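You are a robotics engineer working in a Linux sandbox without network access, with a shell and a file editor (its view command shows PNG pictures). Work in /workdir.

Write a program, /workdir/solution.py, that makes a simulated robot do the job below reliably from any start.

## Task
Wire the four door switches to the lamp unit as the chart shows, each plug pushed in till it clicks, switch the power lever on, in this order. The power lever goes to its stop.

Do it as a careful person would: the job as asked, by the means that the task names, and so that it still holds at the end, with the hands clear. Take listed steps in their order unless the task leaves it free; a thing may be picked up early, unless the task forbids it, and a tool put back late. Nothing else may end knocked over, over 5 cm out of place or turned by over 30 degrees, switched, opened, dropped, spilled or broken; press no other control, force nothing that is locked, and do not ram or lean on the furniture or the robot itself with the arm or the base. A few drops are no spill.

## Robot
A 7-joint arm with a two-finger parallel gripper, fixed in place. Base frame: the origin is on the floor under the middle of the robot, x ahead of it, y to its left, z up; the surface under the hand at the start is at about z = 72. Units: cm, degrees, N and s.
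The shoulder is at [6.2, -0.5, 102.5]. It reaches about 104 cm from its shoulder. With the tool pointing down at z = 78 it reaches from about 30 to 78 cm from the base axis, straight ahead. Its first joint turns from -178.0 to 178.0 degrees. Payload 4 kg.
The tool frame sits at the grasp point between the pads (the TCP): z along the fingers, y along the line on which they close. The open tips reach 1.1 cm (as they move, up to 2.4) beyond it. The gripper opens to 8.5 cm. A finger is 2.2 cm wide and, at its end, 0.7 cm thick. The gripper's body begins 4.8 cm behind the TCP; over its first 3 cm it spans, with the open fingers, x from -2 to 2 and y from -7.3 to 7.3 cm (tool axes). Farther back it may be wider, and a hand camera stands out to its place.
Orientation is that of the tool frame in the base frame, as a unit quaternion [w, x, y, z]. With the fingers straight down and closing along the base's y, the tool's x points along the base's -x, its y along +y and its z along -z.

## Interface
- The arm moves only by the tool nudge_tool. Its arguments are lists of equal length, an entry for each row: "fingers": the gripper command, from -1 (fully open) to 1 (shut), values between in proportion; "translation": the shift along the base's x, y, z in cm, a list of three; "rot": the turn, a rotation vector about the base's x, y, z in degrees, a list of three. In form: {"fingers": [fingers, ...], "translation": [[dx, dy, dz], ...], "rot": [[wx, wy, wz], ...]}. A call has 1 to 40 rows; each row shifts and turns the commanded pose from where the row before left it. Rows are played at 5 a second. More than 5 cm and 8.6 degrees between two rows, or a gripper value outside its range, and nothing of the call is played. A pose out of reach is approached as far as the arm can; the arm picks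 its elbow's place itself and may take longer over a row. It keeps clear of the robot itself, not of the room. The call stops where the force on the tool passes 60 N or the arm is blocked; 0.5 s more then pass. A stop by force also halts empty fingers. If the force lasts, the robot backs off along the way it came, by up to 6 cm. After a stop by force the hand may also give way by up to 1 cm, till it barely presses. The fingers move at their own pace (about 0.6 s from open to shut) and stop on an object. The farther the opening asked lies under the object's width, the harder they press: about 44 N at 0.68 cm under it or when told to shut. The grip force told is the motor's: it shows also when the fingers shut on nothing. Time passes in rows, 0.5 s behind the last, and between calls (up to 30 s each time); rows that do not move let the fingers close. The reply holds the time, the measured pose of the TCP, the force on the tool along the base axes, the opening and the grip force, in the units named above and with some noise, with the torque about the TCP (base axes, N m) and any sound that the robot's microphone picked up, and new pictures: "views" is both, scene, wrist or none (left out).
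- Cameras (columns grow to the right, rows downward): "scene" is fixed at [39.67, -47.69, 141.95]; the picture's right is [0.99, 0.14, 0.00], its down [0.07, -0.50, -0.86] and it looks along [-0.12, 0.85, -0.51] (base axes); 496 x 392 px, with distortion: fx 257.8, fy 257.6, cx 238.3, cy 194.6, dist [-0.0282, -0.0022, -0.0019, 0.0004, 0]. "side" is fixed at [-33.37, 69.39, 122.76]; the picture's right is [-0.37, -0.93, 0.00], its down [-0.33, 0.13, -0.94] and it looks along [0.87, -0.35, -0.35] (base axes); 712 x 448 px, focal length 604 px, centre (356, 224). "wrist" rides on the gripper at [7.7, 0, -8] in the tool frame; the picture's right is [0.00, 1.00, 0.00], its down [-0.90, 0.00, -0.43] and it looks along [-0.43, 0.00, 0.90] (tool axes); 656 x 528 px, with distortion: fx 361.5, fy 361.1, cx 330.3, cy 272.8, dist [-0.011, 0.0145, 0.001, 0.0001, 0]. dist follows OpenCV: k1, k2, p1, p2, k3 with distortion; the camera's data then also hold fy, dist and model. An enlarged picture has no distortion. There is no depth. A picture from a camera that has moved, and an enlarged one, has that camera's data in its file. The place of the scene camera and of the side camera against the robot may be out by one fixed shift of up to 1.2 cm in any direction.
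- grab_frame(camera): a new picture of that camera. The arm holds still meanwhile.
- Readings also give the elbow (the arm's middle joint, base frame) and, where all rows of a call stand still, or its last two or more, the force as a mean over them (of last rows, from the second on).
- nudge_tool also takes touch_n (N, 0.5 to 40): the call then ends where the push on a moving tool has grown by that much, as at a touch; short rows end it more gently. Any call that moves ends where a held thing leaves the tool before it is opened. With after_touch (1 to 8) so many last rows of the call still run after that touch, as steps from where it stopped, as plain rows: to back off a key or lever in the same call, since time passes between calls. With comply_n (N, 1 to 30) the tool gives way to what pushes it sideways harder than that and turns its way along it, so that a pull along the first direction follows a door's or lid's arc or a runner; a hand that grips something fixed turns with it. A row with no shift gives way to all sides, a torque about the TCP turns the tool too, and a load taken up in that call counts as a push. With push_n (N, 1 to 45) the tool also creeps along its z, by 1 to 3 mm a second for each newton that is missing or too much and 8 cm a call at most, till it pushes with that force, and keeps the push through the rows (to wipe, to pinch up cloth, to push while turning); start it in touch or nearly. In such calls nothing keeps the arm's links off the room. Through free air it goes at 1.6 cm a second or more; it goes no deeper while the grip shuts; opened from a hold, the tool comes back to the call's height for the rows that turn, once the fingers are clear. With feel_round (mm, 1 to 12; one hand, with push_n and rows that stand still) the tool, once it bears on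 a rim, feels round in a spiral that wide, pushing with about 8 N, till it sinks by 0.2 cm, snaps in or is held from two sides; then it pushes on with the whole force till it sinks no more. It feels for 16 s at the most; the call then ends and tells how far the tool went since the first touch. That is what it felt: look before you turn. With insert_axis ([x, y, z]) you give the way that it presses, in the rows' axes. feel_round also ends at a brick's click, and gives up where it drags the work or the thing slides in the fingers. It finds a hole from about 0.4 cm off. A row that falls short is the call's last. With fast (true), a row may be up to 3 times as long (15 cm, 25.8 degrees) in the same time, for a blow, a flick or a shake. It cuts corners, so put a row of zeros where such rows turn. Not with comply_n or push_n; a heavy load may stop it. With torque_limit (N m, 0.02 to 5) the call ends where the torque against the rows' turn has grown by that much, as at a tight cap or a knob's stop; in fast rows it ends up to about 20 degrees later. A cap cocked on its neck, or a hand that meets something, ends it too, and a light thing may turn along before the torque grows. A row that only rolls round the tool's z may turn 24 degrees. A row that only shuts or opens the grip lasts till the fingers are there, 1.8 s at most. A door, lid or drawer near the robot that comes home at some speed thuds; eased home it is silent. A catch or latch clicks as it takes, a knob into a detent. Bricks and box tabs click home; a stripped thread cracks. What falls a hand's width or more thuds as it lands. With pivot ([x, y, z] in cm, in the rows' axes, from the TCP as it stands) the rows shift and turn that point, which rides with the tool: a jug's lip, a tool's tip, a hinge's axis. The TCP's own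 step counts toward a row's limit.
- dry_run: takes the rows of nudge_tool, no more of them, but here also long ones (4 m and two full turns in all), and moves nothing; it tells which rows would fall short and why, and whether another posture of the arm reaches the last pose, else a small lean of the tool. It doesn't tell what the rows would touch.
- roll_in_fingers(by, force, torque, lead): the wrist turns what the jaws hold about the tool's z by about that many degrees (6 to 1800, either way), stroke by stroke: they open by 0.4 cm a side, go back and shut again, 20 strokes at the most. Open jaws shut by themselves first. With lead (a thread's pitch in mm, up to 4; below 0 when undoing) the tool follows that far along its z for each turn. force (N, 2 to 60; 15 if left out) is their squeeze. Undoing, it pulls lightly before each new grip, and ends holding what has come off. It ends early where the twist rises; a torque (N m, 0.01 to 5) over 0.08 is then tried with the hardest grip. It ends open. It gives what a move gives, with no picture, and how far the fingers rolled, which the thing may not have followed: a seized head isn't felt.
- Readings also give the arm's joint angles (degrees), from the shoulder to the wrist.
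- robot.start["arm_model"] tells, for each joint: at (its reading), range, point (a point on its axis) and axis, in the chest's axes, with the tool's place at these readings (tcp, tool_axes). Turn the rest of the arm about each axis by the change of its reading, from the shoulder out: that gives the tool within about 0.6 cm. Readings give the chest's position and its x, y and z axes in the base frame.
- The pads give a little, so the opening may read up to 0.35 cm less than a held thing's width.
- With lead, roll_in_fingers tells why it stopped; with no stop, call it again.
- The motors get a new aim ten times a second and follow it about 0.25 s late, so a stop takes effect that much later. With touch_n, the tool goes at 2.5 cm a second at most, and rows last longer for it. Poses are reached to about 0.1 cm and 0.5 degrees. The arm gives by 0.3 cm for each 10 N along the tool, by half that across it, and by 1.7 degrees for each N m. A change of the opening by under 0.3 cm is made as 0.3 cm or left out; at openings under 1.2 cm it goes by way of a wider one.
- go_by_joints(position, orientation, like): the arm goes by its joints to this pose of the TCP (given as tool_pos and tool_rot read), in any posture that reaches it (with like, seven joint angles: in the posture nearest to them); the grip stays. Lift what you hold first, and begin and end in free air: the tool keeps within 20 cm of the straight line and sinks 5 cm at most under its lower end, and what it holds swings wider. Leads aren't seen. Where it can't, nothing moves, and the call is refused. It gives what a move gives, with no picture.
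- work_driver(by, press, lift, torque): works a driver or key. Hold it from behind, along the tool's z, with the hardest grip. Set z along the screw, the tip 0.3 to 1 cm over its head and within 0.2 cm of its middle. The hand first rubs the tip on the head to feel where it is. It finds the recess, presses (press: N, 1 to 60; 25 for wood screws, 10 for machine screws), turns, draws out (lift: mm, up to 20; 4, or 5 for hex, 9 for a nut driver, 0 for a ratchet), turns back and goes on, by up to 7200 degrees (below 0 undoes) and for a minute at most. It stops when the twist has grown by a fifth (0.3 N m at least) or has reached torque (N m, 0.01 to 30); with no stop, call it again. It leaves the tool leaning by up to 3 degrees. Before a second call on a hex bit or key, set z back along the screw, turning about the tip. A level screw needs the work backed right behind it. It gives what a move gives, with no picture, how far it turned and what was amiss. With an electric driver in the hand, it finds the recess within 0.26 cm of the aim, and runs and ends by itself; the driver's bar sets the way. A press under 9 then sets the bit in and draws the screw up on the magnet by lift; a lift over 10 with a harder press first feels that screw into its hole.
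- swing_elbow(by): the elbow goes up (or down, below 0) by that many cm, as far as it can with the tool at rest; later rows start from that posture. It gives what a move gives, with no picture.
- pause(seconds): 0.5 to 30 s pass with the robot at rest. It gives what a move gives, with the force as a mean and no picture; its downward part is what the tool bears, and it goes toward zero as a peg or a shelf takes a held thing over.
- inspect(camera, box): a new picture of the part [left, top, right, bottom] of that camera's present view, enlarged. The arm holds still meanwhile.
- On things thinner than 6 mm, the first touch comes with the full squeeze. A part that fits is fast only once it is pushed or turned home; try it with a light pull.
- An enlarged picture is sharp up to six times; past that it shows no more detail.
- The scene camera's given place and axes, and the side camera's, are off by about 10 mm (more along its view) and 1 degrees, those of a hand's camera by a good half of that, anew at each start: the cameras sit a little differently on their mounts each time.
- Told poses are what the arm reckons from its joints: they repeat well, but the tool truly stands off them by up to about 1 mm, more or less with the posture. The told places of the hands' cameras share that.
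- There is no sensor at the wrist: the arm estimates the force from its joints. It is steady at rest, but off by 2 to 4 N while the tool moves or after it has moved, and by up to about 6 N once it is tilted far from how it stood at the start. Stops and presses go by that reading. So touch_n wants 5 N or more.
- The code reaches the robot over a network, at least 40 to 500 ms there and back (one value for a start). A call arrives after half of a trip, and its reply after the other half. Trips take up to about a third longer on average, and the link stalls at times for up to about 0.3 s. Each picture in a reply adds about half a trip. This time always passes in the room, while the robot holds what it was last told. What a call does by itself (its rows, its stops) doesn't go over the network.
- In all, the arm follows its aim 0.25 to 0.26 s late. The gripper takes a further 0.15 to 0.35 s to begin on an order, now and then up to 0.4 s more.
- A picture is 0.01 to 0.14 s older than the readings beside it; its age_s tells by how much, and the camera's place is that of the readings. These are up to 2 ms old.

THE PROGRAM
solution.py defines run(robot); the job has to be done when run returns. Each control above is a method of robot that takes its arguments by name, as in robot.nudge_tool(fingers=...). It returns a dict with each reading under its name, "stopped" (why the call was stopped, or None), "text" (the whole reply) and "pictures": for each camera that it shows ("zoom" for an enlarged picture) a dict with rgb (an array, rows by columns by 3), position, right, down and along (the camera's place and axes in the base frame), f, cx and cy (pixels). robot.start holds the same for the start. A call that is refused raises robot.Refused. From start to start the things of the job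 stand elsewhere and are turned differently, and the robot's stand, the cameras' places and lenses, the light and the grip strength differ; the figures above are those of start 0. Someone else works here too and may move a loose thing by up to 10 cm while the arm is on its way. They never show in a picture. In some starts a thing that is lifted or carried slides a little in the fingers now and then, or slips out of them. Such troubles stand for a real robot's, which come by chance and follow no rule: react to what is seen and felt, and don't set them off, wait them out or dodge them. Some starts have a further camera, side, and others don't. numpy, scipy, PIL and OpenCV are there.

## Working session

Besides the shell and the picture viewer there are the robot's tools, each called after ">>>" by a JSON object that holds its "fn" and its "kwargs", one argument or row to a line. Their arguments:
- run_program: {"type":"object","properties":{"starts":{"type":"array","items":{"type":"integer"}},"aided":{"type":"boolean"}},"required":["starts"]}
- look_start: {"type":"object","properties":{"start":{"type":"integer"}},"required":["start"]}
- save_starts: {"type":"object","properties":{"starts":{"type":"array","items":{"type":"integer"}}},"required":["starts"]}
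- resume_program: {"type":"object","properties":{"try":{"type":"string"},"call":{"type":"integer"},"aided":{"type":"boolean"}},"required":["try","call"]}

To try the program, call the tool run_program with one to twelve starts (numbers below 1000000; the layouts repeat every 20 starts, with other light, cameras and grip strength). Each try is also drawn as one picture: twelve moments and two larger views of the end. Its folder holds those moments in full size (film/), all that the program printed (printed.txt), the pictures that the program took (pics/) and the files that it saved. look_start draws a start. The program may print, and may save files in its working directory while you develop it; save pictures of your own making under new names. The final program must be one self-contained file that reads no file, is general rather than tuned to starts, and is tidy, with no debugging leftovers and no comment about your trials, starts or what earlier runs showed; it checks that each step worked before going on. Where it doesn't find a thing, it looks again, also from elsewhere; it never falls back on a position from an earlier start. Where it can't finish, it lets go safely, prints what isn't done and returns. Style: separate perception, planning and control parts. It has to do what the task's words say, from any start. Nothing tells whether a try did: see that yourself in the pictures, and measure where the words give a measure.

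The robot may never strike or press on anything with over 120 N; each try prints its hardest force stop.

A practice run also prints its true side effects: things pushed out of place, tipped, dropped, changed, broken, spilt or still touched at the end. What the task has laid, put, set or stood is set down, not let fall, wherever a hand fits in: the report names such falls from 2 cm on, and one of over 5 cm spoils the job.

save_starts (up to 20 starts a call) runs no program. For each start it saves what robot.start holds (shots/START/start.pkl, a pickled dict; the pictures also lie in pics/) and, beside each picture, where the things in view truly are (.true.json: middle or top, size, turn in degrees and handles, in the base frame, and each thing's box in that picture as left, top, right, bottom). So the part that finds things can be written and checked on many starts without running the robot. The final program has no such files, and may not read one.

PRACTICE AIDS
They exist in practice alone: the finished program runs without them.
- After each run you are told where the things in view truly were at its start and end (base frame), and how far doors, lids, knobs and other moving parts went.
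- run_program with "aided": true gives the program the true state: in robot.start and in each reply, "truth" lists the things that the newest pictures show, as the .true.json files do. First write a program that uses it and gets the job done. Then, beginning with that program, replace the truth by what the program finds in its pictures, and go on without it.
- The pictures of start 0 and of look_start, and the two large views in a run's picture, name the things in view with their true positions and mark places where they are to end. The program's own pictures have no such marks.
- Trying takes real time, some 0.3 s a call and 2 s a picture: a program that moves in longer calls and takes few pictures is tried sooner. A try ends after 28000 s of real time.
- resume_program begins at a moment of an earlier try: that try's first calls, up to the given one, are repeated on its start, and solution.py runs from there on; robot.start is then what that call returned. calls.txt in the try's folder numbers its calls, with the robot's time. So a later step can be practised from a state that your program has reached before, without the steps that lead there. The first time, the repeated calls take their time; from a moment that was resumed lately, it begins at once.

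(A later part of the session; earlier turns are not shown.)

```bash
                    print(colour, seated_depth(view, colour, self.station.socket(name, index), box.yaw))

    # ---- the lever

    def switch_on(self):
        arm = self.arm
        start = Pose(LEVER_PIVOT + vec(-3.4, 0, 4.0))
        for _ in range(2):
            arm.travel(start.at_height(TRAVEL_Z), SHUT)
            arm.move(start, step=0.5, touch_n=7)
            arm.shift(vec(3.3, 0), 0.1, touch_n=9)
            arm.shift(vec(-1.0, 0), 0.3)
            lean = lever_lean(self.view_from(looking_at(self.station, LEVER_PIVOT + 2.3 * UP, 22, 0, -15)))
            print("lean", lean)
            if lean is not None and lean > 0.6:
                self.switched_on = True
                return

    def run(self):
        self.find_station()
        self.read_wiring(self.measure_sockets())
        self.survey_table()
        order = self.scene
        waiting = list(self.wiring)
        while waiting:
            colour = next_lead(waiting, self.wiring, order, self.station)
            self.wire(colour)
            waiting.remove(colour)
        self.check_sockets()
        self.switch_on()


def run(robot):
    job = Job(robot)
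    try:
        job.run()
    except GiveUp as reason:
        print("Not done:", reason)
E
cat > ../dev/debug.py <<'E'


# ---------------- development logging ----------------
import pickle as _pk, time as _time, traceback as _tb
np.set_printoptions(suppress=True,precision=2,linewidth=200)
_KNOWN=('t:','tool_pos','tool_rot','ft_force','moment','grip_w','grasp_f','joint angles','elbow','joints allow','chest','mean force')
class _D: n=0; job=None; truth=None; log=None
def _L(*a): print(*a,file=_D.log,flush=True)
def _tp(c=None):
    st=_D.job.station; out=''
    for t in _D.truth or []:
        if t['name'].endswith('plug') and (c is None or t['name'].startswith(c)):
            yaw=wrap(t['yaw']-st.frame.yaw); p=st.frame.inner(t['centre'])-0.6*ahead(yaw); out+=f" {t['name'][0]}{p} {yaw:.0f}/{t['tilt']}"
    return out
class _Rec:
    def __init__(s,r): s.r=r; s.start=r.start; s.Refused=r.Refused
    def __getattr__(s,name):
        f=getattr(s.r,name)
        def call(**kw):
            try: o=f(**kw)
            except s.Refused as e: _L('  REFUSED',name,e); raise
            if name!='dry_run': _D.n+=1
            if o.get('truth'): _D.truth=o['truth']
            arm=_D.job.arm
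            if o.get('pictures'): _pk.dump((o,arm.reading['text'],{k:v for k,v in arm.reading.items() if k!='pictures'},arm.station),open(f'c{_D.n:03d}.pkl','wb'))
            extra=[l[:110] for l in o['text'].split('\n') if not l.startswith(_KNOWN)] if name!='inspect' else ''
            opt={k:v for k,v in kw.items() if k in('touch_n','push_n','feel_round','views')}
            if 'tool_pos' in o and arm.station:
                old=arm.reading; arm.reading=o; p=arm.pose; F=arm.force; arm.reading=old
                _L(f"  {_D.n} t{o['t']} {name[:5]}{len(kw.get('fingers',[]))} {p.pos} y{p.yaw:.0f} p{p.pitch:.1f} F{np.round(F).astype(int)} w{o['grip_width']} q{np.round(o['joint angles']).astype(int)}",opt or '',extra or '')
            else: _L('  ',_D.n,name,extra)
            return o
        return call
def _short(x):
    if isinstance(x,Plug): return f'Plug({x.pos} y{x.yaw:.0f} p{x.pitch:.1f} m{x.match:.2f})'
    if isinstance(x,Pose): return f'Pose({x.pos} y{x.yaw:.0f} p{x.pitch:.0f})'
    if isinstance(x,Grasp): return f'Grasp({_short(x.pose)} o{x.opening})'
    if isinstance(x,Hold): return f'Hold({x.offset} p{x.pitch:.1f})'
    if isinstance(x,Drag): return f'Drag({x.point} y{x.yaw:.0f} by {x.pull})'
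    if isinstance(x,(list,tuple)): return '['+', '.join(map(_short,x[:4]))+']'
    if isinstance(x,np.ndarray): return str(x) if x.size<5 else f'arr{x.shape}'
    if isinstance(x,float): return f'{x:.2f}'
    if isinstance(x,(str,int,bool,type(None),np.bool_)): return str(x)
    return ''
def _trace(owner,name,before=False):
    f=owner[name] if isinstance(owner,dict) else getattr(owner,name)
    def g(*a,**k):
        if before: _L('>',name,*[_short(x) for x in a])
        r=f(*a,**k); c=next((x for x in a if isinstance(x,str) and x in COLOURS),None)
        _L('=',name,_short(r),('| true'+_tp(c)) if c and _D.truth else ''); return r
    if isinstance(owner,dict): owner[name]=g
    else: setattr(owner,name,g)
for _n in ('search','check_hold','push_home','lower_onto','pick'): _trace(Job,_n)
for _n in ('plug_in','drag','put_down'): _trace(Job,_n,True)
for _n in ('plan_grasp','plan_drag','refine_plug','beside_plug','locate_cord','calibrate','seated_depth','lever_lean'): _trace(globals(),_n)
_trace(Arm,'change_elbow',True)
_init=Job.__init__
def _i(s,r): _D.job=s; _init(s,r)
Job.__init__=_i
_run=run
def run(robot):
    _D.log=open('log.txt','w'); t=_time.time()
    try: _run(_Rec(robot))
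    except Exception: _L(_tb.format_exc()); raise
    finally: print('real',round(_time.time()-t),'cpu',round(_time.process_time()))
E
cat > ../dev/build.sh <<'E'
#!/bin/bash
cd /workdir; cat src/p*.py > solution.py; [ "$1" = final ] || cat dev/debug.py >> solution.py; [ -f "dev/$1.py" ] && cat dev/$1.py >> solution.py; python3 -c "import ast;ast.parse(open('solution.py').read())"; wc -l solution.py
E
chmod +x ../dev/build.sh; ../dev/build.sh; cd ../dev; python3 t7.py | cut -c1-220; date
```

```text
1637 solution.py
21 4.2 2.0 {'white': array([0.98, 0.96]), 'red': array([0.95, 0.93]), 'yellow': array([0.79, 0.75]), 'green': array([0.89, 0.87])}  w36.5 r36.5 y36.5 g36.5
22 3.2 1.9 {'white': array([0.98, 0.95]), 'red': array([0.93, 0.9 ]), 'yellow': array([0.9 , 0.86]), 'green': array([0.92, 0.83])}  w36.5 r36.5 y36.5 g36.5
23 2.9 1.9 {'white': array([0.97, 0.97]), 'red': array([0.9 , 0.85]), 'yellow': array([0.7 , 0.68]), 'green': array([0.7 , 0.53])}  w36.5 r36.5 y36.5 g36.5
24 5.8 1.8 {'white': array([0.99, 0.96]), 'red': array([0.9 , 0.83]), 'yellow': array([0.72, 0.71]), 'green': array([0.95, 0.94])}  w36.5 r36.5 y36.5 g36.5
25 3.1 1.9 {'white': array([0.96, 0.94]), 'red': array([0.94, 0.9 ]), 'yellow': array([0.66, 0.64]), 'green': array([0.86, 0.82])}  w36.5 r36.5 y36.5 g36.5
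26 3.3 1.8 {'white': array([0.98, 0.97]), 'red': array([0.92, 0.9 ]), 'yellow': array([0.69, 0.68]), 'green': array([0.87, 0.85])}  w36.5 r36.5 y36.5 g36.5
27 2.4 1.9 {'white': array([0.96, 0.93]), 'red': array([0.9 , 0.85]), 'yellow': array([0.68, 0.65]), 'green': array([0.68, 0.66])}  w36.5 r36.5 y36.5 g36.5
28 3.2 1.8 {'white': array([0.97, 0.96]), 'red': array([0.9 , 0.88]), 'yellow': array([0.85, 0.82]), 'green': array([0.92, 0.92])}  w36.0 r36.5 y36.5 g36.5
29 3.0 1.8 {'white': array([0.96, 0.84]), 'red': array([0.92, 0.88]), 'yellow': array([0.86, 0.83]), 'green': array([0.84, 0.82])}  w36.5 r36.5 y36.5 g36.5
33 3.4 2.0 {'white': array([0.96, 0.95, 0.74, 0.74, 0.72]), 'red': array([0.91, 0.85]), 'yellow': array([0.55, 0.53]), 'green': array([0.68, 0.67])}  w36.5 r36.5 y36.5 g36.5
39 3.6 1.7 {'white': array([0.97, 0.95]), 'red': array([0.89, 0.88]), 'yellow': array([0.83, 0.78]), 'green': array([0.9 , 0.89])}  w36.5 r36.5 y36.5 g36.5
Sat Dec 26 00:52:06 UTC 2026
```

>>> {"fn": "run_program", "kwargs": {
  "starts": [26],
  "aided": true
}}

```text
start 26: the program crashed; ended at 19 s after 3 calls; force stops 0; side effects: none; picture: runs/009_start26/film.png
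truly, at the start (base frame, cm): green test lead middle [60.1, 26.0, 72.2]; green plug middle [65.3, 34.0, 72.6], turned -13.0 degrees; green plug middle [69.7, 33.0, 72.6], turned -13.0 degrees; red test lead middle [12.9, 43.4, 72.2]; red plug middle [8.4, 54.5, 72.6], turned 11.0 degrees; red plug middle [12.9, 55.4, 72.6], turned 11.0 degrees; white test lead middle [30.7, 33.0, 72.2]; white plug middle [37.3, 23.1, 72.6], turned -157.0 degrees; white plug middle [33.1, 21.3, 72.6], turned -157.0 degrees; yellow test lead middle [20.3, 65.4, 72.2]; yellow plug middle [29.9, 72.8, 72.6], turned -71.0 degrees; yellow plug middle [31.4, 68.5, 72.6], turned -71.0 degrees; power lever middle [43.5, 37.4, 81.1], turned to -22.0 degrees (shut -22.0, open 22.0); round mirror knob middle [5.3, 59.7, 72.8], turned -45.0 degrees
truly, at the end (base frame, cm): green test lead middle [60.1, 26.0, 72.2]; green plug middle [65.3, 34.0, 72.6], turned -13.0 degrees; green plug middle [69.7, 33.0, 72.6], turned -13.0 degrees; red test lead middle [12.9, 43.4, 72.2]; red plug middle [8.4, 54.5, 72.6], turned 11.0 degrees; red plug middle [12.9, 55.4, 72.6], turned 11.0 degrees; white test lead middle [30.7, 33.0, 72.2]; white plug middle [37.3, 23.1, 72.6], turned -157.0 degrees; white plug middle [33.1, 21.3, 72.6], turned -157.0 degrees; yellow test lead middle [20.3, 65.4, 72.2]; yellow plug middle [29.9, 72.8, 72.6], turned -71.0 degrees; yellow plug middle [31.4, 68.5, 72.6], turned -71.0 degrees; power lever middle [43.5, 37.4, 81.1], turned to -22.0 degrees (shut -22.0, open 22.0)
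truly, parts that move: power lever turns from -22 (shut) to 22 (open) degrees: -22 at the start, -22 to -22 on the way, -22 at the end
real 6 cpu 1
Traceback (most recent call last):
  File "solution.py", line 1635, in run
    try: _run(_Rec(robot))
         ~~~~^^^^^^^^^^^^^
  File "solution.py", line 1570, in run
    job.run()
    ~~~~~~~^^
  File "solution.py", line 1554, in run
    self.find_station()
    ~~~~~~~~~~~~~~~~~^^
  File "solution.py", line 1314, in find_station
    boxes.update(find_boxes(self.view_from(Pose(vec(x, y, z)))))
                            ~~~~~~~~~~~~~~^^^^^^^^^^^^^^^^^^^^
  File "solution.py", line 1297, in view_from
    return self.arm.look()
           ~~~~~~~~~~~~~^^
  File "solution.py", line 1224, in look
    self.rest(views="wrist")
    ~~~~~~~~~^^^^^^^^^^^^^^^
  File "solution.py", line 1212, in rest
    self.play([(np.zeros(3), np.zeros(3))] * rows, **options)
    ~~~~~~~~~^^^^^^^^^^^^^^^^^^^^^^^^^^^^^^^^^^^^^^^^^^^^^^^^
  File "solution.py", line 1199, in play
    self.reading = self.robot.nudge_tool(**self.arguments(rows[first:first + 40]), **options)
                   ~~~~~~~~~~~~~~~~~~~~~^^^^^^^^^^^^^^^^^^^^^^^^^^^^^^^^^^^^^^^^^^^^^^^^^^^^^
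  File "solution.py", line 1597, in call
    if o.get('pictures'): _pk.dump((o,arm.reading['text'],{k:v for k,v in arm.reading.items() if k!='pictures'},arm.station),open(f'c{_D.n:03d}.pkl','wb'))
                          ~~~~~~~~^^^^^^^^^^^^^^^^^^^^^^^^^^^^^^^^^^^^^^^^^^^^^^^^^^^^^^^^^^^^^^^^^^^^^^^^^^^^^^^^^^^^^^^^^^^^^^^^^^^^^^^^^^^^^^^^^^^^^^^^^
_pickle.PicklingError: Can't pickle <class '<run_path>.Station'>: import of module '<run_path>' failed
```

```bash
cd /workdir; wc -l src/*.py dev/*.py solution.py; cat dev/build.sh; cat dev/debug.py; ls
```

```text
   193 src/p0_common.py
   139 src/p1_view.py
   220 src/p2_station.py
   291 src/p3_leads.py
   287 src/p4_plan.py
   144 src/p5_arm.py
   298 src/p6_job.py
    65 dev/debug.py
    50 dev/g1.py
    13 dev/g2.py
    22 dev/geo.py
    86 dev/head.py
    31 dev/lib.py
    14 dev/mont.py
    10 dev/show.py
    13 dev/t1.py
    18 dev/t2.py
    12 dev/t3.py
    17 dev/t4.py
    28 dev/t5.py
    23 dev/t6.py
    15 dev/t7.py
    22 dev/truth.py
  1637 solution.py
  3648 total
#!/bin/bash
cd /workdir; cat src/p*.py > solution.py; [ "$1" = final ] || cat dev/debug.py >> solution.py; [ -f "dev/$1.py" ] && cat dev/$1.py >> solution.py; python3 -c "import ast;ast.parse(open('solution.py').read())"; wc -l solution.py


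# ---------------- development logging ----------------
import pickle as _pk, time as _time, traceback as _tb
np.set_printoptions(suppress=True,precision=2,linewidth=200)
_KNOWN=('t:','tool_pos','tool_rot','ft_force','moment','grip_w','grasp_f','joint angles','elbow','joints allow','chest','mean force')
class _D: n=0; job=None; truth=None; log=None
def _L(*a): print(*a,file=_D.log,flush=True)
def _tp(c=None):
    st=_D.job.station; out=''
    for t in _D.truth or []:
        if t['name'].endswith('plug') and (c is None or t['name'].startswith(c)):
            yaw=wrap(t['yaw']-st.frame.yaw); p=st.frame.inner(t['centre'])-0.6*ahead(yaw); out+=f" {t['name'][0]}{p} {yaw:.0f}/{t['tilt']}"
    return out
class _Rec:
    def __init__(s,r): s.r=r; s.start=r.start; s.Refused=r.Refused
    def __getattr__(s,name):
        f=getattr(s.r,name)
        def call(**kw):
            try: o=f(**kw)
            except s.Refused as e: _L('  REFUSED',name,e); raise
            if name!='dry_run': _D.n+=1
            if o.get('truth'): _D.truth=o['truth']
            arm=_D.job.arm
            if o.get('pictures'): _pk.dump((o,arm.reading['text'],{k:v for k,v in arm.reading.items() if k!='pictures'},arm.station),open(f'c{_D.n:03d}.pkl','wb'))
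            extra=[l[:110] for l in o['text'].split('\n') if not l.startswith(_KNOWN)] if name!='inspect' else ''
            opt={k:v for k,v in kw.items() if k in('touch_n','push_n','feel_round','views')}
            if 'tool_pos' in o and arm.station:
                old=arm.reading; arm.reading=o; p=arm.pose; F=arm.force; arm.reading=old
                _L(f"  {_D.n} t{o['t']} {name[:5]}{len(kw.get('fingers',[]))} {p.pos} y{p.yaw:.0f} p{p.pitch:.1f} F{np.round(F).astype(int)} w{o['grip_width']} q{np.round(o['joint angles']).astype(int)}",opt or '',extra or '')
            else: _L('  ',_D.n,name,extra)
            return o
        return call
def _short(x):
    if isinstance(x,Plug): return f'Plug({x.pos} y{x.yaw:.0f} p{x.pitch:.1f} m{x.match:.2f})'
    if isinstance(x,Pose): return f'Pose({x.pos} y{x.yaw:.0f} p{x.pitch:.0f})'
    if isinstance(x,Grasp): return f'Grasp({_short(x.pose)} o{x.opening})'
    if isinstance(x,Hold): return f'Hold({x.offset} p{x.pitch:.1f})'
    if isinstance(x,Drag): return f'Drag({x.point} y{x.yaw:.0f} by {x.pull})'
    if isinstance(x,(list,tuple)): return '['+', '.join(map(_short,x[:4]))+']'
    if isinstance(x,np.ndarray): return str(x) if x.size<5 else f'arr{x.shape}'
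    if isinstance(x,float): return f'{x:.2f}'
    if isinstance(x,(str,int,bool,type(None),np.bool_)): return str(x)
    return ''
def _trace(owner,name,before=False):
    f=owner[name] if isinstance(owner,dict) else getattr(owner,name)
    def g(*a,**k):
        if before: _L('>',name,*[_short(x) for x in a])
        r=f(*a,**k); c=next((x for x in a if isinstance(x,str) and x in COLOURS),None)
        _L('=',name,_short(r),('| true'+_tp(c)) if c and _D.truth else ''); return r
    if isinstance(owner,dict): owner[name]=g
    else: setattr(owner,name,g)
for _n in ('search','check_hold','push_home','lower_onto','pick'): _trace(Job,_n)
for _n in ('plug_in','drag','put_down'): _trace(Job,_n,True)
for _n in ('plan_grasp','plan_drag','refine_plug','beside_plug','locate_cord','calibrate','seated_depth','lever_lean'): _trace(globals(),_n)
_trace(Arm,'change_elbow',True)
_init=Job.__init__
def _i(s,r): _D.job=s; _init(s,r)
Job.__init__=_i
_run=run
def run(robot):
    _D.log=open('log.txt','w'); t=_time.time()
    try: _run(_Rec(robot))
    except Exception: _L(_tb.format_exc()); raise
    finally: print('real',round(_time.time()-t),'cpu',round(_time.process_time()))
dev
pics
runs
shots
solution.py
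src
start0
```

```bash
cd /workdir; cat src/p0_common.py src/p1_view.py src/p2_station.py
```

```text
"""Wire four door switches to a lamp unit as the chart shows, then switch the power on.

Lengths are in cm, angles in degrees, forces in N. The work is done in the bench frame: its
origin is on the table under the middle of the lamp unit's front, x to the right, y away from
the robot, z up. A yaw is counted from +y, anticlockwise.
"""
from dataclasses import dataclass, field, replace
from functools import cached_property
from itertools import combinations, product

import cv2
import numpy as np
from scipy.ndimage import map_coordinates
from scipy.optimize import least_squares, linear_sum_assignment
from scipy.spatial.transform import Rotation as Rot

# ======================================================================================
# The parts' sizes, and geometry
# ======================================================================================

COLOURS = ("white", "red", "yellow", "green")
TABLE_Z = 72.0                              # rough height of the table in the base frame

BOX_SIZE = (16.8, 8.0, 7.2)                 # both boxes: width, depth, height
SOCKET_X = np.array([-6.0, -2.0, 2.0, 6.0])
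SOCKET_Z = 4.2
LAMP_ROW = (6.5, 7.6)                       # y and z of the four lamps on the lamp unit
SWITCH_ROW = (4.2, 8.0)                     # y and z of the four switches on the door box
LEVER_PIVOT = np.array([0.0, 2.33, 7.4])
FITTINGS_TOP = 10.3                         # top of the lever and of the plungers

BODY = (1.6, 2.6, 1.3)                      # a plug's body: width, length, height
NOSE = (1.0, 1.2, 0.76)
BOOT_LENGTH = 1.1
NOSE_TIP = BODY[1] / 2 + NOSE[1]            # from the middle of the body
BOOT_END = BODY[1] / 2 + BOOT_LENGTH
CORD_LENGTH = 36.0                          # between the boots
CORD_RADIUS = 0.22

CAMERA_PLACE = np.array([7.7, 0.0, -8.05])  # in the tool frame
CAMERA_AXIS = np.array([-0.429, 0.0, 0.9033])
SHOULDER = np.array([6.0, 0.0, 102.5])      # in the base frame
TOOL_LENGTH = 31.0                          # from the wrist's centre to the TCP

UP = np.array([0.0, 0.0, 1.0])
FLAT = np.array([1.0, 1.0, 0.0])
FINGERS_DOWN = Rot.from_euler("ZY", [90, 180], degrees=True)


class GiveUp(Exception):
    """The job cannot go on."""


def vec(x, y, z=0.0):
    return np.array([x, y, z], float)


def norm(v):
    return np.linalg.norm(v, axis=-1)


def wrap(angle):
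    return (angle + 180.0) % 360.0 - 180.0


def ahead(yaw):
    a = np.radians(yaw)
    return np.stack([-np.sin(a), np.cos(a), 0.0 * a], -1)


def yaw_of(direction):
    direction = np.asarray(direction)
    return np.degrees(np.arctan2(-direction[..., 0], direction[..., 1]))


def ramp(value, zero, one):
    return np.clip((value - zero) / (one - zero), 0.0, 1.0)


def attitude(yaw=0.0, pitch=0.0, roll=0.0):
    """Turn about z, then lean about the thing's own y (roll) and x (pitch, nose up)."""
    return Rot.from_euler("ZYX", [yaw, roll, pitch], degrees=True)


def corners(low, high):
    return np.array(list(product(*zip(low, high))), float)


@dataclass(frozen=True)
class Frame:
    """An upright frame, given in its parent."""
    origin: np.ndarray
    yaw: float

    @cached_property
    def rot(self):
        return attitude(self.yaw)

    def outer(self, points):
        return np.asarray(points) @ self.rot.as_matrix().T + self.origin

    def inner(self, points):
        return (np.asarray(points) - self.origin) @ self.rot.as_matrix()


@dataclass(frozen=True)
class Pose:
    """A pose of the tool. With all angles zero the fingers point down, the camera on the robot's side."""
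    pos: np.ndarray
    yaw: float = 0.0
    pitch: float = 0.0
    roll: float = 0.0

    @cached_property
    def rot(self):
        return attitude(self.yaw, self.pitch, self.roll) * FINGERS_DOWN

    def outer(self, points):
        return np.asarray(points) @ self.rot.as_matrix().T + self.pos

    def inner(self, points):
        return (np.asarray(points) - self.pos) @ self.rot.as_matrix()

    def moved(self, shift):
        return replace(self, pos=self.pos + shift)

    def at_height(self, z):
        return replace(self, pos=vec(self.pos[0], self.pos[1], z))


@dataclass(frozen=True)
class Plug:
    """A plug's pose: the middle of its body, and the way its nose points."""
    pos: np.ndarray
    yaw: float = 0.0
    pitch: float = 0.0
    roll: float = 0.0
    match: float = 0.0

    @cached_property
    def axes(self):
        return attitude(self.yaw, self.pitch, self.roll).as_matrix()

    def along(self, distance):
        return self.pos + np.multiply.outer(distance, self.axes[:, 1])

    @property
    def on_side(self):
        return abs(self.roll) > 45


def fingertip_reach(opening):
    """How far the fingertips stand beyond the TCP."""
    return 2.44 - 1.34 * (max(opening - 0.8, 0.0) / 7.7) ** 2


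def finger_outline(opening):
    """One finger and its linkage as rows of (half-width in x, inner y, outer y, z), from the tip back."""
    y, tip = opening / 2, fingertip_reach(opening)
    return np.array([(1.1, y, y + 0.7, tip), (1.1, y, y + 1.4, tip - 1.8), (1.35, y, y + 1.6, tip - 3.7),
                     (1.95, y, y + 3.0, tip - 4.5), (1.95, y, y + 3.3, tip - 5.4),
                     (2.0, 0.0, 6.6 + opening / 12, -6.6), (2.0, 0.0, 6.6 + opening / 12, -7.8)])


@dataclass
class Station:
    """Where the fixed things stand. The boxes' frames are given in the bench frame."""
    frame: Frame
    boxes: dict = field(default_factory=dict)
    edge: float = 0.0                       # y of the table's front edge
    mount: np.ndarray = field(default_factory=lambda: np.zeros(6))   # the hand camera's mounting error

    def socket(self, box, index):
        return self.boxes[box].outer(vec(SOCKET_X[index], 0.0, SOCKET_Z))

    def solids(self):
        """The boxes and their fittings as (low, high) corners."""
        width, depth, height = BOX_SIZE
        solids = []
        for name, box in self.boxes.items():
            half = 2.2 if name == "lamp" else 7.2
            for low, high in (((-width / 2, 0, 0), (width / 2, depth, height)),
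                              ((-half, 1.4, height), (half, 4.4, FITTINGS_TOP))):
                points = box.outer(corners(low, high))
                solids.append((points.min(0), points.max(0)))
        return solids

    def row_span(self):
        """The x of the left and of the right end of the two boxes together."""
        xs = [box.origin[0] for box in self.boxes.values()]
        return min(xs) - BOX_SIZE[0] / 2, max(xs) + BOX_SIZE[0] / 2


# ======================================================================================
# Perception: pictures
# ======================================================================================

def colour_maps(rgb):
    """How much each pixel looks like the table, like each lead, orange or black (0 to 1), and how light it is."""
    image = cv2.GaussianBlur(rgb.astype(np.float32) / 255.0, (0, 0), 0.7)
    hue, sat, val = cv2.split(cv2.cvtColor(image, cv2.COLOR_RGB2HSV))

    def hue_near(middle, half, soft):
        return ramp(np.abs(wrap(hue - middle)), half + soft, half)

    blue = (np.abs(hue - 202) < 14) & (sat > 0.33) & (val > 0.35)
    val = val / (np.median(val[blue]) if blue.mean() > 0.02 else 0.7)
    lit = ramp(val, 0.12, 0.22)
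    return {
        "light": val,
        "table": hue_near(202, 14, 8) * ramp(sat, 0.24, 0.34) * ramp(val, 0.3, 0.45),
        "red": hue_near(356, 15, 6) * ramp(sat, 0.25, 0.45) * lit,
        "orange": hue_near(26, 9, 4) * ramp(sat, 0.45, 0.6) * lit,
        "yellow": hue_near(52, 15, 5) * ramp(sat, 0.33, 0.55) * lit,
        "green": hue_near(135, 28, 14) * ramp(sat, 0.25, 0.42) * lit,
        "white": ramp(sat, 0.36, 0.22) * ramp(val, 0.55, 0.8),
        "black": ramp(val, 0.75, 0.55) * np.maximum(ramp(sat, 0.45, 0.3), ramp(val, 0.3, 0.2)),
    }


@dataclass(frozen=True)
class Shot:
    """A picture of the hand camera as it came, with the hand's place in the base frame."""
    picture: dict
    tool_pos: np.ndarray
    tool_rot: Rot
    opening: float


class View:
    """A shot with its camera placed in the bench frame."""

    def __init__(self, shot, station):
        self.shot, self.station = shot, station
        picture = shot.picture
        self.rgb = picture["rgb"]
        self.size = np.array(self.rgb.shape[1::-1])
        told = Rot.from_matrix(np.array([picture["right"], picture["down"], picture["along"]], float).T)
        self.pos = station.frame.inner(np.asarray(picture["position"]) + told.apply(station.mount[:3]))
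        self.axes = (station.frame.rot.inv() * told * Rot.from_rotvec(station.mount[3:])).as_matrix()
        self.focal = np.array([picture["f"], picture.get("fy", picture["f"])], float)
        self.centre = np.array([picture["cx"], picture["cy"]], float)
        self.dist = np.array(picture.get("dist", np.zeros(5)), float)

    @cached_property
    def maps(self):
        return colour_maps(self.rgb)

    @cached_property
    def grey(self):
        return cv2.cvtColor(self.rgb, cv2.COLOR_RGB2GRAY).astype(np.float32)

    def project(self, points):
        local = (np.asarray(points) - self.pos) @ self.axes
        depth = np.maximum(local[..., 2], 0.3)
        x, y = local[..., 0] / depth, local[..., 1] / depth
        k1, k2, p1, p2, _ = self.dist
        near = x * x + y * y < 2.5
        r2 = (x * x + y * y) * near
        gain = 1 + r2 * (k1 + r2 * k2)
        bent = np.stack([x * gain + near * (2 * p1 * x * y + p2 * (r2 + 2 * x * x)),
                         y * gain + near * (2 * p2 * x * y + p1 * (r2 + 2 * y * y))], -1)
        return bent * self.focal + self.centre

    def scale(self, point):
        """Pixels to a cm at that point."""
        return self.focal[0] / max((point - self.pos) @ self.axes[:, 2], 0.3)

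    def sample(self, image, points):
        """The image's values at a grid of points in space; zero outside of the picture."""
        pixels = self.project(points).astype(np.float32)
        return cv2.remap(image, pixels[..., 0], pixels[..., 1], cv2.INTER_LINEAR)

    def paint(self, mask, points):
        hull = cv2.convexHull(np.clip(self.project(points), -2e4, 2e4).round().astype(np.int32))
        cv2.fillConvexPoly(mask, hull, 1)

    @cached_property
    def fingers(self):
        """Mask of the pixels that the hand itself covers."""
        mask = np.zeros(self.rgb.shape[:2], np.uint8)
        outline = finger_outline(self.shot.opening)
        for side, pair in product((-1, 1), zip(outline[:-1], outline[1:])):
            local = np.concatenate([corners((-x, side * inner, z), (x, side * outer, z))
                                    for x, inner, outer, z in pair])
            self.paint(mask, self.station.frame.inner(self.shot.tool_pos + self.shot.tool_rot.apply(local)))
        return mask

    @cached_property
    def clear(self):
        """1 where neither the hand nor a box is in the picture, else 0."""
        mask = cv2.dilate(self.fingers, np.ones((21, 21), np.uint8))
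        for low, high in self.station.solids():
            self.paint(mask, corners(low, high))
        return (1 - mask).astype(np.float32)


class Sheet:
    """A grid of points on a plane, to lay pictures out on."""

    def __init__(self, origin, across, upward, span_u, span_v, step):
        self.step = step
        self.low = np.array([span_u[0], span_v[0]], float)
        u, v = np.meshgrid(np.arange(*span_u, step), np.arange(*span_v, step))
        self.points = origin + u[..., None] * across + v[..., None] * upward

    @classmethod
    def level(cls, span_x, span_y, z, step):
        return cls(vec(0, 0, z), vec(1, 0), vec(0, 1), span_x, span_y, step)

    @classmethod
    def front(cls, box, span_x, span_z, step):
        return cls(box.origin, box.rot.apply([1, 0, 0]), UP, span_x, span_z, step)

    def place(self, cells):
        """The plane's own coordinates of (column, row) pairs."""
        return self.low + np.asarray(cells) * self.step

    def read(self, image, places, outside=0.0):
        cells = (np.asarray(places)[..., :2] - self.low) / self.step
        return map_coordinates(image, [cells[..., 1], cells[..., 0]], order=1, cval=outside)

    def disc(self, diameter):
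        size = int(diameter / self.step) // 2 * 2 + 1
        return cv2.getStructuringElement(cv2.MORPH_ELLIPSE, (size, size))

    def blobs(self, mask, smallest, largest):
        _, _, stats, middles = cv2.connectedComponentsWithStats(mask.astype(np.uint8))
        areas = stats[1:, cv2.CC_STAT_AREA] * self.step ** 2
        return self.place(middles[1:][(areas >= smallest) & (areas <= largest)])


# ======================================================================================
# Perception: the bench, the boxes and the chart
# ======================================================================================

def find_bench(shots):
    """A frame on the table's front edge, straight in front of the robot; None if no edge shows."""
    base = Station(Frame(vec(0, 0, TABLE_Z), 0.0))
    sheet = Sheet.level((-110, 110), (-110, 110), 0.0, 0.5)
    for shot in shots:
        view = View(shot, base)
        blue = (view.sample(view.maps["table"], sheet.points) > 0.5).astype(np.uint8)
        blue = cv2.morphologyEx(blue, cv2.MORPH_OPEN, sheet.disc(2.5))
        seen = cv2.erode((view.sample(view.grey, sheet.points) > 0).astype(np.uint8), sheet.disc(3.0))
        border = cv2.morphologyEx(blue, cv2.MORPH_GRADIENT, sheet.disc(1.0)) & blue & seen
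        points = sheet.points[border > 0]
        if len(points) < 200:
            continue
        yaws = np.arange(-180.0, 180.0, 0.5)
        depths = points @ ahead(yaws).T
        edges = np.percentile(depths, 0.5, axis=0)
        on_edge = (depths < edges + 0.8).sum(0) * (edges > 10)
        best = on_edge.argmax()
        if on_edge[best] > 30:
            return Frame(ahead(yaws[best]) * edges[best] + TABLE_Z * UP, yaws[best])
    return None


def row_of_four(places):
    """The middle and the yaw of four places that stand in a row as the sockets do, or None."""
    best, found = 0.9, None
    for first, last in combinations(sorted(places, key=lambda p: p[0]), 2):
        length = norm(last - first)
        if abs(length - np.ptp(SOCKET_X)) > 1.2 or abs(last[1] - first[1]) > 0.5 * length:
            continue
        wanted = np.linspace(first, last, 4)
        miss = norm(wanted[:, None] - places[None]).min(1).max()
        if miss < best:
            across = last - first
            best, found = miss, (wanted.mean(0), np.degrees(np.arctan2(across[1], across[0])))
    return found


def find_boxes(view):
    """Rough frames of the boxes in view: the lamp unit by its lamps, the door box by its switches."""
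    boxes = {}
    for name, mark, (y, z), width, area in (("lamp", "orange", LAMP_ROW, 0.3, (0.25, 2.5)),
                                            ("door", "black", SWITCH_ROW, 1.3, (6.0, 18.0))):
        sheet = Sheet.level((-60, 60), (-10, 60), z, 0.12)
        mask = (view.sample(view.maps[mark] * view.clear, sheet.points) > 0.5).astype(np.uint8)
        if name == "door":
            mask = cv2.morphologyEx(mask, cv2.MORPH_CLOSE, sheet.disc(0.4))
        row = row_of_four(sheet.blobs(cv2.morphologyEx(mask, cv2.MORPH_OPEN, sheet.disc(width)), *area))
        if row is not None:
            boxes[name] = Frame(vec(*row[0]) - y * ahead(row[1]), row[1])
    return boxes


def hole_contrast(sheet, light):
    """How much darker than its frame a socket's hole would be at each cell."""
    def mean(width, height):
        return cv2.blur(light, (int(width / sheet.step) | 1, int(height / sheet.step) | 1))

    return (mean(2.1, 1.9) * 3.99 - mean(1.4, 1.2) * 1.68) / 2.31 - mean(0.9, 0.7)


def hole_middle(sheet, light, rough):
    """The middle of the dark hole near that place on the sheet, or None."""
    for _ in range(3):
        offset = np.abs(sheet.place(np.stack(np.indices(light.shape)[::-1], -1)) - rough)
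        core = (offset < (0.35, 0.28)).all(-1)
        window = (offset < (0.8, 0.68)).all(-1)
        rim = (offset < (1.0, 0.9)).all(-1) & ~window
        if not core.any() or light[rim].min() <= 0:
            return None
        dark, bright = np.median(light[core]), np.median(light[rim])
        if bright < 1.2 * dark:
            return None
        weight = ramp(light, 0.35 * dark + 0.65 * bright, 0.65 * dark + 0.35 * bright) * window
        rows, columns = np.indices(light.shape)
        rough = sheet.place([np.average(columns, weights=weight), np.average(rows, weights=weight)])
    return rough if 0.6 < weight.sum() * sheet.step ** 2 < 1.6 else None


def find_sockets(view, box, slack):
    """Where the box's sockets show, on the front that its frame gives: {index: point}."""
    sheet = Sheet.front(box, (-9 - slack, 9 + slack), (SOCKET_Z - 2 - slack, SOCKET_Z + 2 + slack), 0.05)
    light = view.sample(view.grey * (1 - view.fingers), sheet.points)
    seen = cv2.erode((light > 0).astype(np.uint8), sheet.disc(2.4))
    contrast = hole_contrast(sheet, np.log(light + 10)) * seen
    eased = cv2.dilate(contrast, sheet.disc(0.5))
    steps = np.arange(-slack, slack, 0.1)
    shifts = np.stack(np.meshgrid(steps, steps), -1).reshape(-1, 1, 2)
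    places = np.stack([SOCKET_X, np.full(4, SOCKET_Z)], -1) + shifts
    best = places[(sheet.read(eased, places) + 0.1 * sheet.read(contrast, places)).sum(1).argmax()]
    holes = {index: hole_middle(sheet, light, place) for index, place in enumerate(best)}
    return {index: box.outer(vec(hole[0], 0, hole[1])) for index, hole in holes.items() if hole is not None}


def centred_on_lamp(station):
    """The same station with the bench frame moved to the lamp unit."""
    lamp = station.boxes["lamp"]
    boxes = {name: Frame(lamp.inner(box.origin), box.yaw - lamp.yaw) for name, box in station.boxes.items()}
    frame = Frame(station.frame.outer(lamp.origin), station.frame.yaw + lamp.yaw)
    return Station(frame, boxes, lamp.inner(vec(0, station.edge))[1], station.mount)


def adjust(station, sightings):
    """Fit the boxes' frames, the table's height and the camera's mount to sightings of the sockets."""
    def varied(change):
        boxes = {name: Frame(box.origin + vec(x, y, change[6]), box.yaw + yaw)
                 for (name, box), (x, y, yaw) in zip(station.boxes.items(), change[7:].reshape(-1, 3))}
        return replace(station, boxes=boxes, mount=station.mount + change[:6])

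    def misses(change):
        trial, rows = varied(change), []
        for shot, name, pixels in sightings:
            view = View(shot, trial)
            points = {index: trial.socket(name, index) for index in pixels}
            rows += [(view.project(points[i]) - pixels[i]) / view.scale(points[i]) for i in pixels]
        return np.concatenate(rows)

    def with_priors(change):
        mount = (station.mount + change[:6]) / [0.6, 0.6, 0.6, 0.012, 0.012, 0.012]
        return np.concatenate([misses(change), 0.02 * mount, 0.02 * change[6:7], 0.001 * change[7:]])

    change = np.zeros(7 + 3 * len(station.boxes))
    for softness in (0.3, 0.04):
        change = least_squares(with_priors, change, loss="cauchy", f_scale=softness, x_scale="jac").x
    return centred_on_lamp(varied(change)), np.percentile(np.abs(misses(change)), 80)


def calibrate(station, shots):
    """Refine the station from shots of the sockets, two frontal ones first; also tells the misfit in cm."""
    for batch, slack in ((shots[:2], 1.9), (shots, 1.0), (shots, 0.3)):
        sightings = []
        for view, name in product([View(shot, station) for shot in batch], station.boxes):
            holes = find_sockets(view, station.boxes[name], slack)
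            if len(holes) >= (2 if slack < 1.5 else 4):
                sightings.append((view.shot, name, {index: view.project(point) for index, point in holes.items()}))
        if not sightings:
            return station, np.inf
        station, misfit = adjust(station, sightings)
    enough = all(sum(name == box for _, name, _ in sightings) >= 3 for box in station.boxes)
    return station, misfit if enough else np.inf


def glyph(ink):
    """The writing in a patch (positive where inked), cut out and brought to a standard size."""
    ink = ramp(ink, *np.percentile(ink, (30, 97)) + (0, 1e-3)).astype(np.float32)
    _, labels, stats, _ = cv2.connectedComponentsWithStats((ink > 0.5).astype(np.uint8))
    tall = np.flatnonzero(stats[1:, cv2.CC_STAT_HEIGHT] > 0.3 * ink.shape[0]) + 1
    if not len(tall):
        return np.zeros(32 * 32)
    rows, columns = np.nonzero(np.isin(labels, tall))
    cut = cv2.resize(ink[rows.min():rows.max() + 1, columns.min():columns.max() + 1], (32, 32))
    cut = cv2.GaussianBlur(cut, (0, 0), 1.0).ravel()
    cut -= cut.mean()
    return cut / (norm(cut) + 1e-6)


def socket_labels(view, name):
    """The writing over each of a box's sockets."""
    labels = []
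    for x in SOCKET_X:
        sheet = Sheet.front(view.station.boxes[name], (x - 1.6, x + 1.6), (5.35, 7.05), 0.04)
        light = view.sample(view.grey, sheet.points)[::-1]
        labels.append(glyph(light if name == "lamp" else -light))
    return np.array(labels)


def chart_bar(mask, sheet):
    """The left and the right end of the longest level bar in a mask, or None."""
    mask = cv2.morphologyEx((mask > 0.5).astype(np.uint8), cv2.MORPH_OPEN, sheet.disc(0.6))
    count, labels = cv2.connectedComponents(mask)
    longest, ends = 10.0, None
    for label in range(1, count):
        places = sheet.place(np.argwhere(labels == label)[:, ::-1])
        if np.ptp(places[:, 0]) > longest:
            slope, height = np.polyfit(places[:, 0], places[:, 1], 1)
            if abs(slope) < 0.5 and np.std(places[:, 1] - slope * places[:, 0]) < 0.8:
                xs = np.array([places[:, 0].min(), places[:, 0].max()])
                longest, ends = np.ptp(xs), np.stack([xs, height + slope * xs], -1)
    return ends


def chart_rows(light, sheet, bars, colours, labels):
    """Read the cells at both ends of the bars, given the rows' colours from the top down."""
    on_chart = [(end, row) for row, colour in enumerate(colours) if colour in bars for end in (0, 1)]
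    on_sheet = np.concatenate([bars[colour] for colour in colours if colour in bars])
    to_sheet, _ = cv2.findHomography(np.float32(on_chart), np.float32(on_sheet))
    if to_sheet is None:
        return 0.0, None
    wiring, worst = {colour: {} for colour in colours}, 1.0
    for name, middle in (("door", -0.172), ("lamp", 1.172)):
        written = []
        for row in range(4):
            cell = np.stack(np.meshgrid(middle + np.linspace(-0.14, 0.14, 80), row + np.linspace(-0.34, 0.34, 44)), -1)
            written.append(glyph(-sheet.read(light, cv2.perspectiveTransform(cell, to_sheet))))
        likeness = np.array(written) @ labels[name].T
        _, sockets = linear_sum_assignment(-likeness)
        worst = min(worst, likeness[range(4), sockets].min())
        for colour, index in zip(colours, sockets):
            wiring[colour][name] = int(index)
    return worst, wiring


def read_chart(view, labels):
    """The wiring as {colour: {box: socket index}}, or None if the chart does not read clearly."""
    sheet = Sheet(vec(0, 27, 0), vec(1, 0), vec(0, 0.45, 0.89), (-55, 32), (0, 40), 0.08)
    bars = {colour: chart_bar(view.sample(view.maps[colour], sheet.points), sheet)
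            for colour in COLOURS if colour != "white"}
    if any(bar is None for bar in bars.values()):
        return None
    order = sorted(bars, key=lambda colour: -bars[colour][:, 1].mean())
    light = view.sample(view.grey, sheet.points)
    readings = [chart_rows(light, sheet, bars, order[:row] + ["white"] + order[row:], labels) for row in range(4)]
    likeness, wiring = max(readings, key=lambda reading: reading[0])
    return wiring if likeness > 0.6 else None
```

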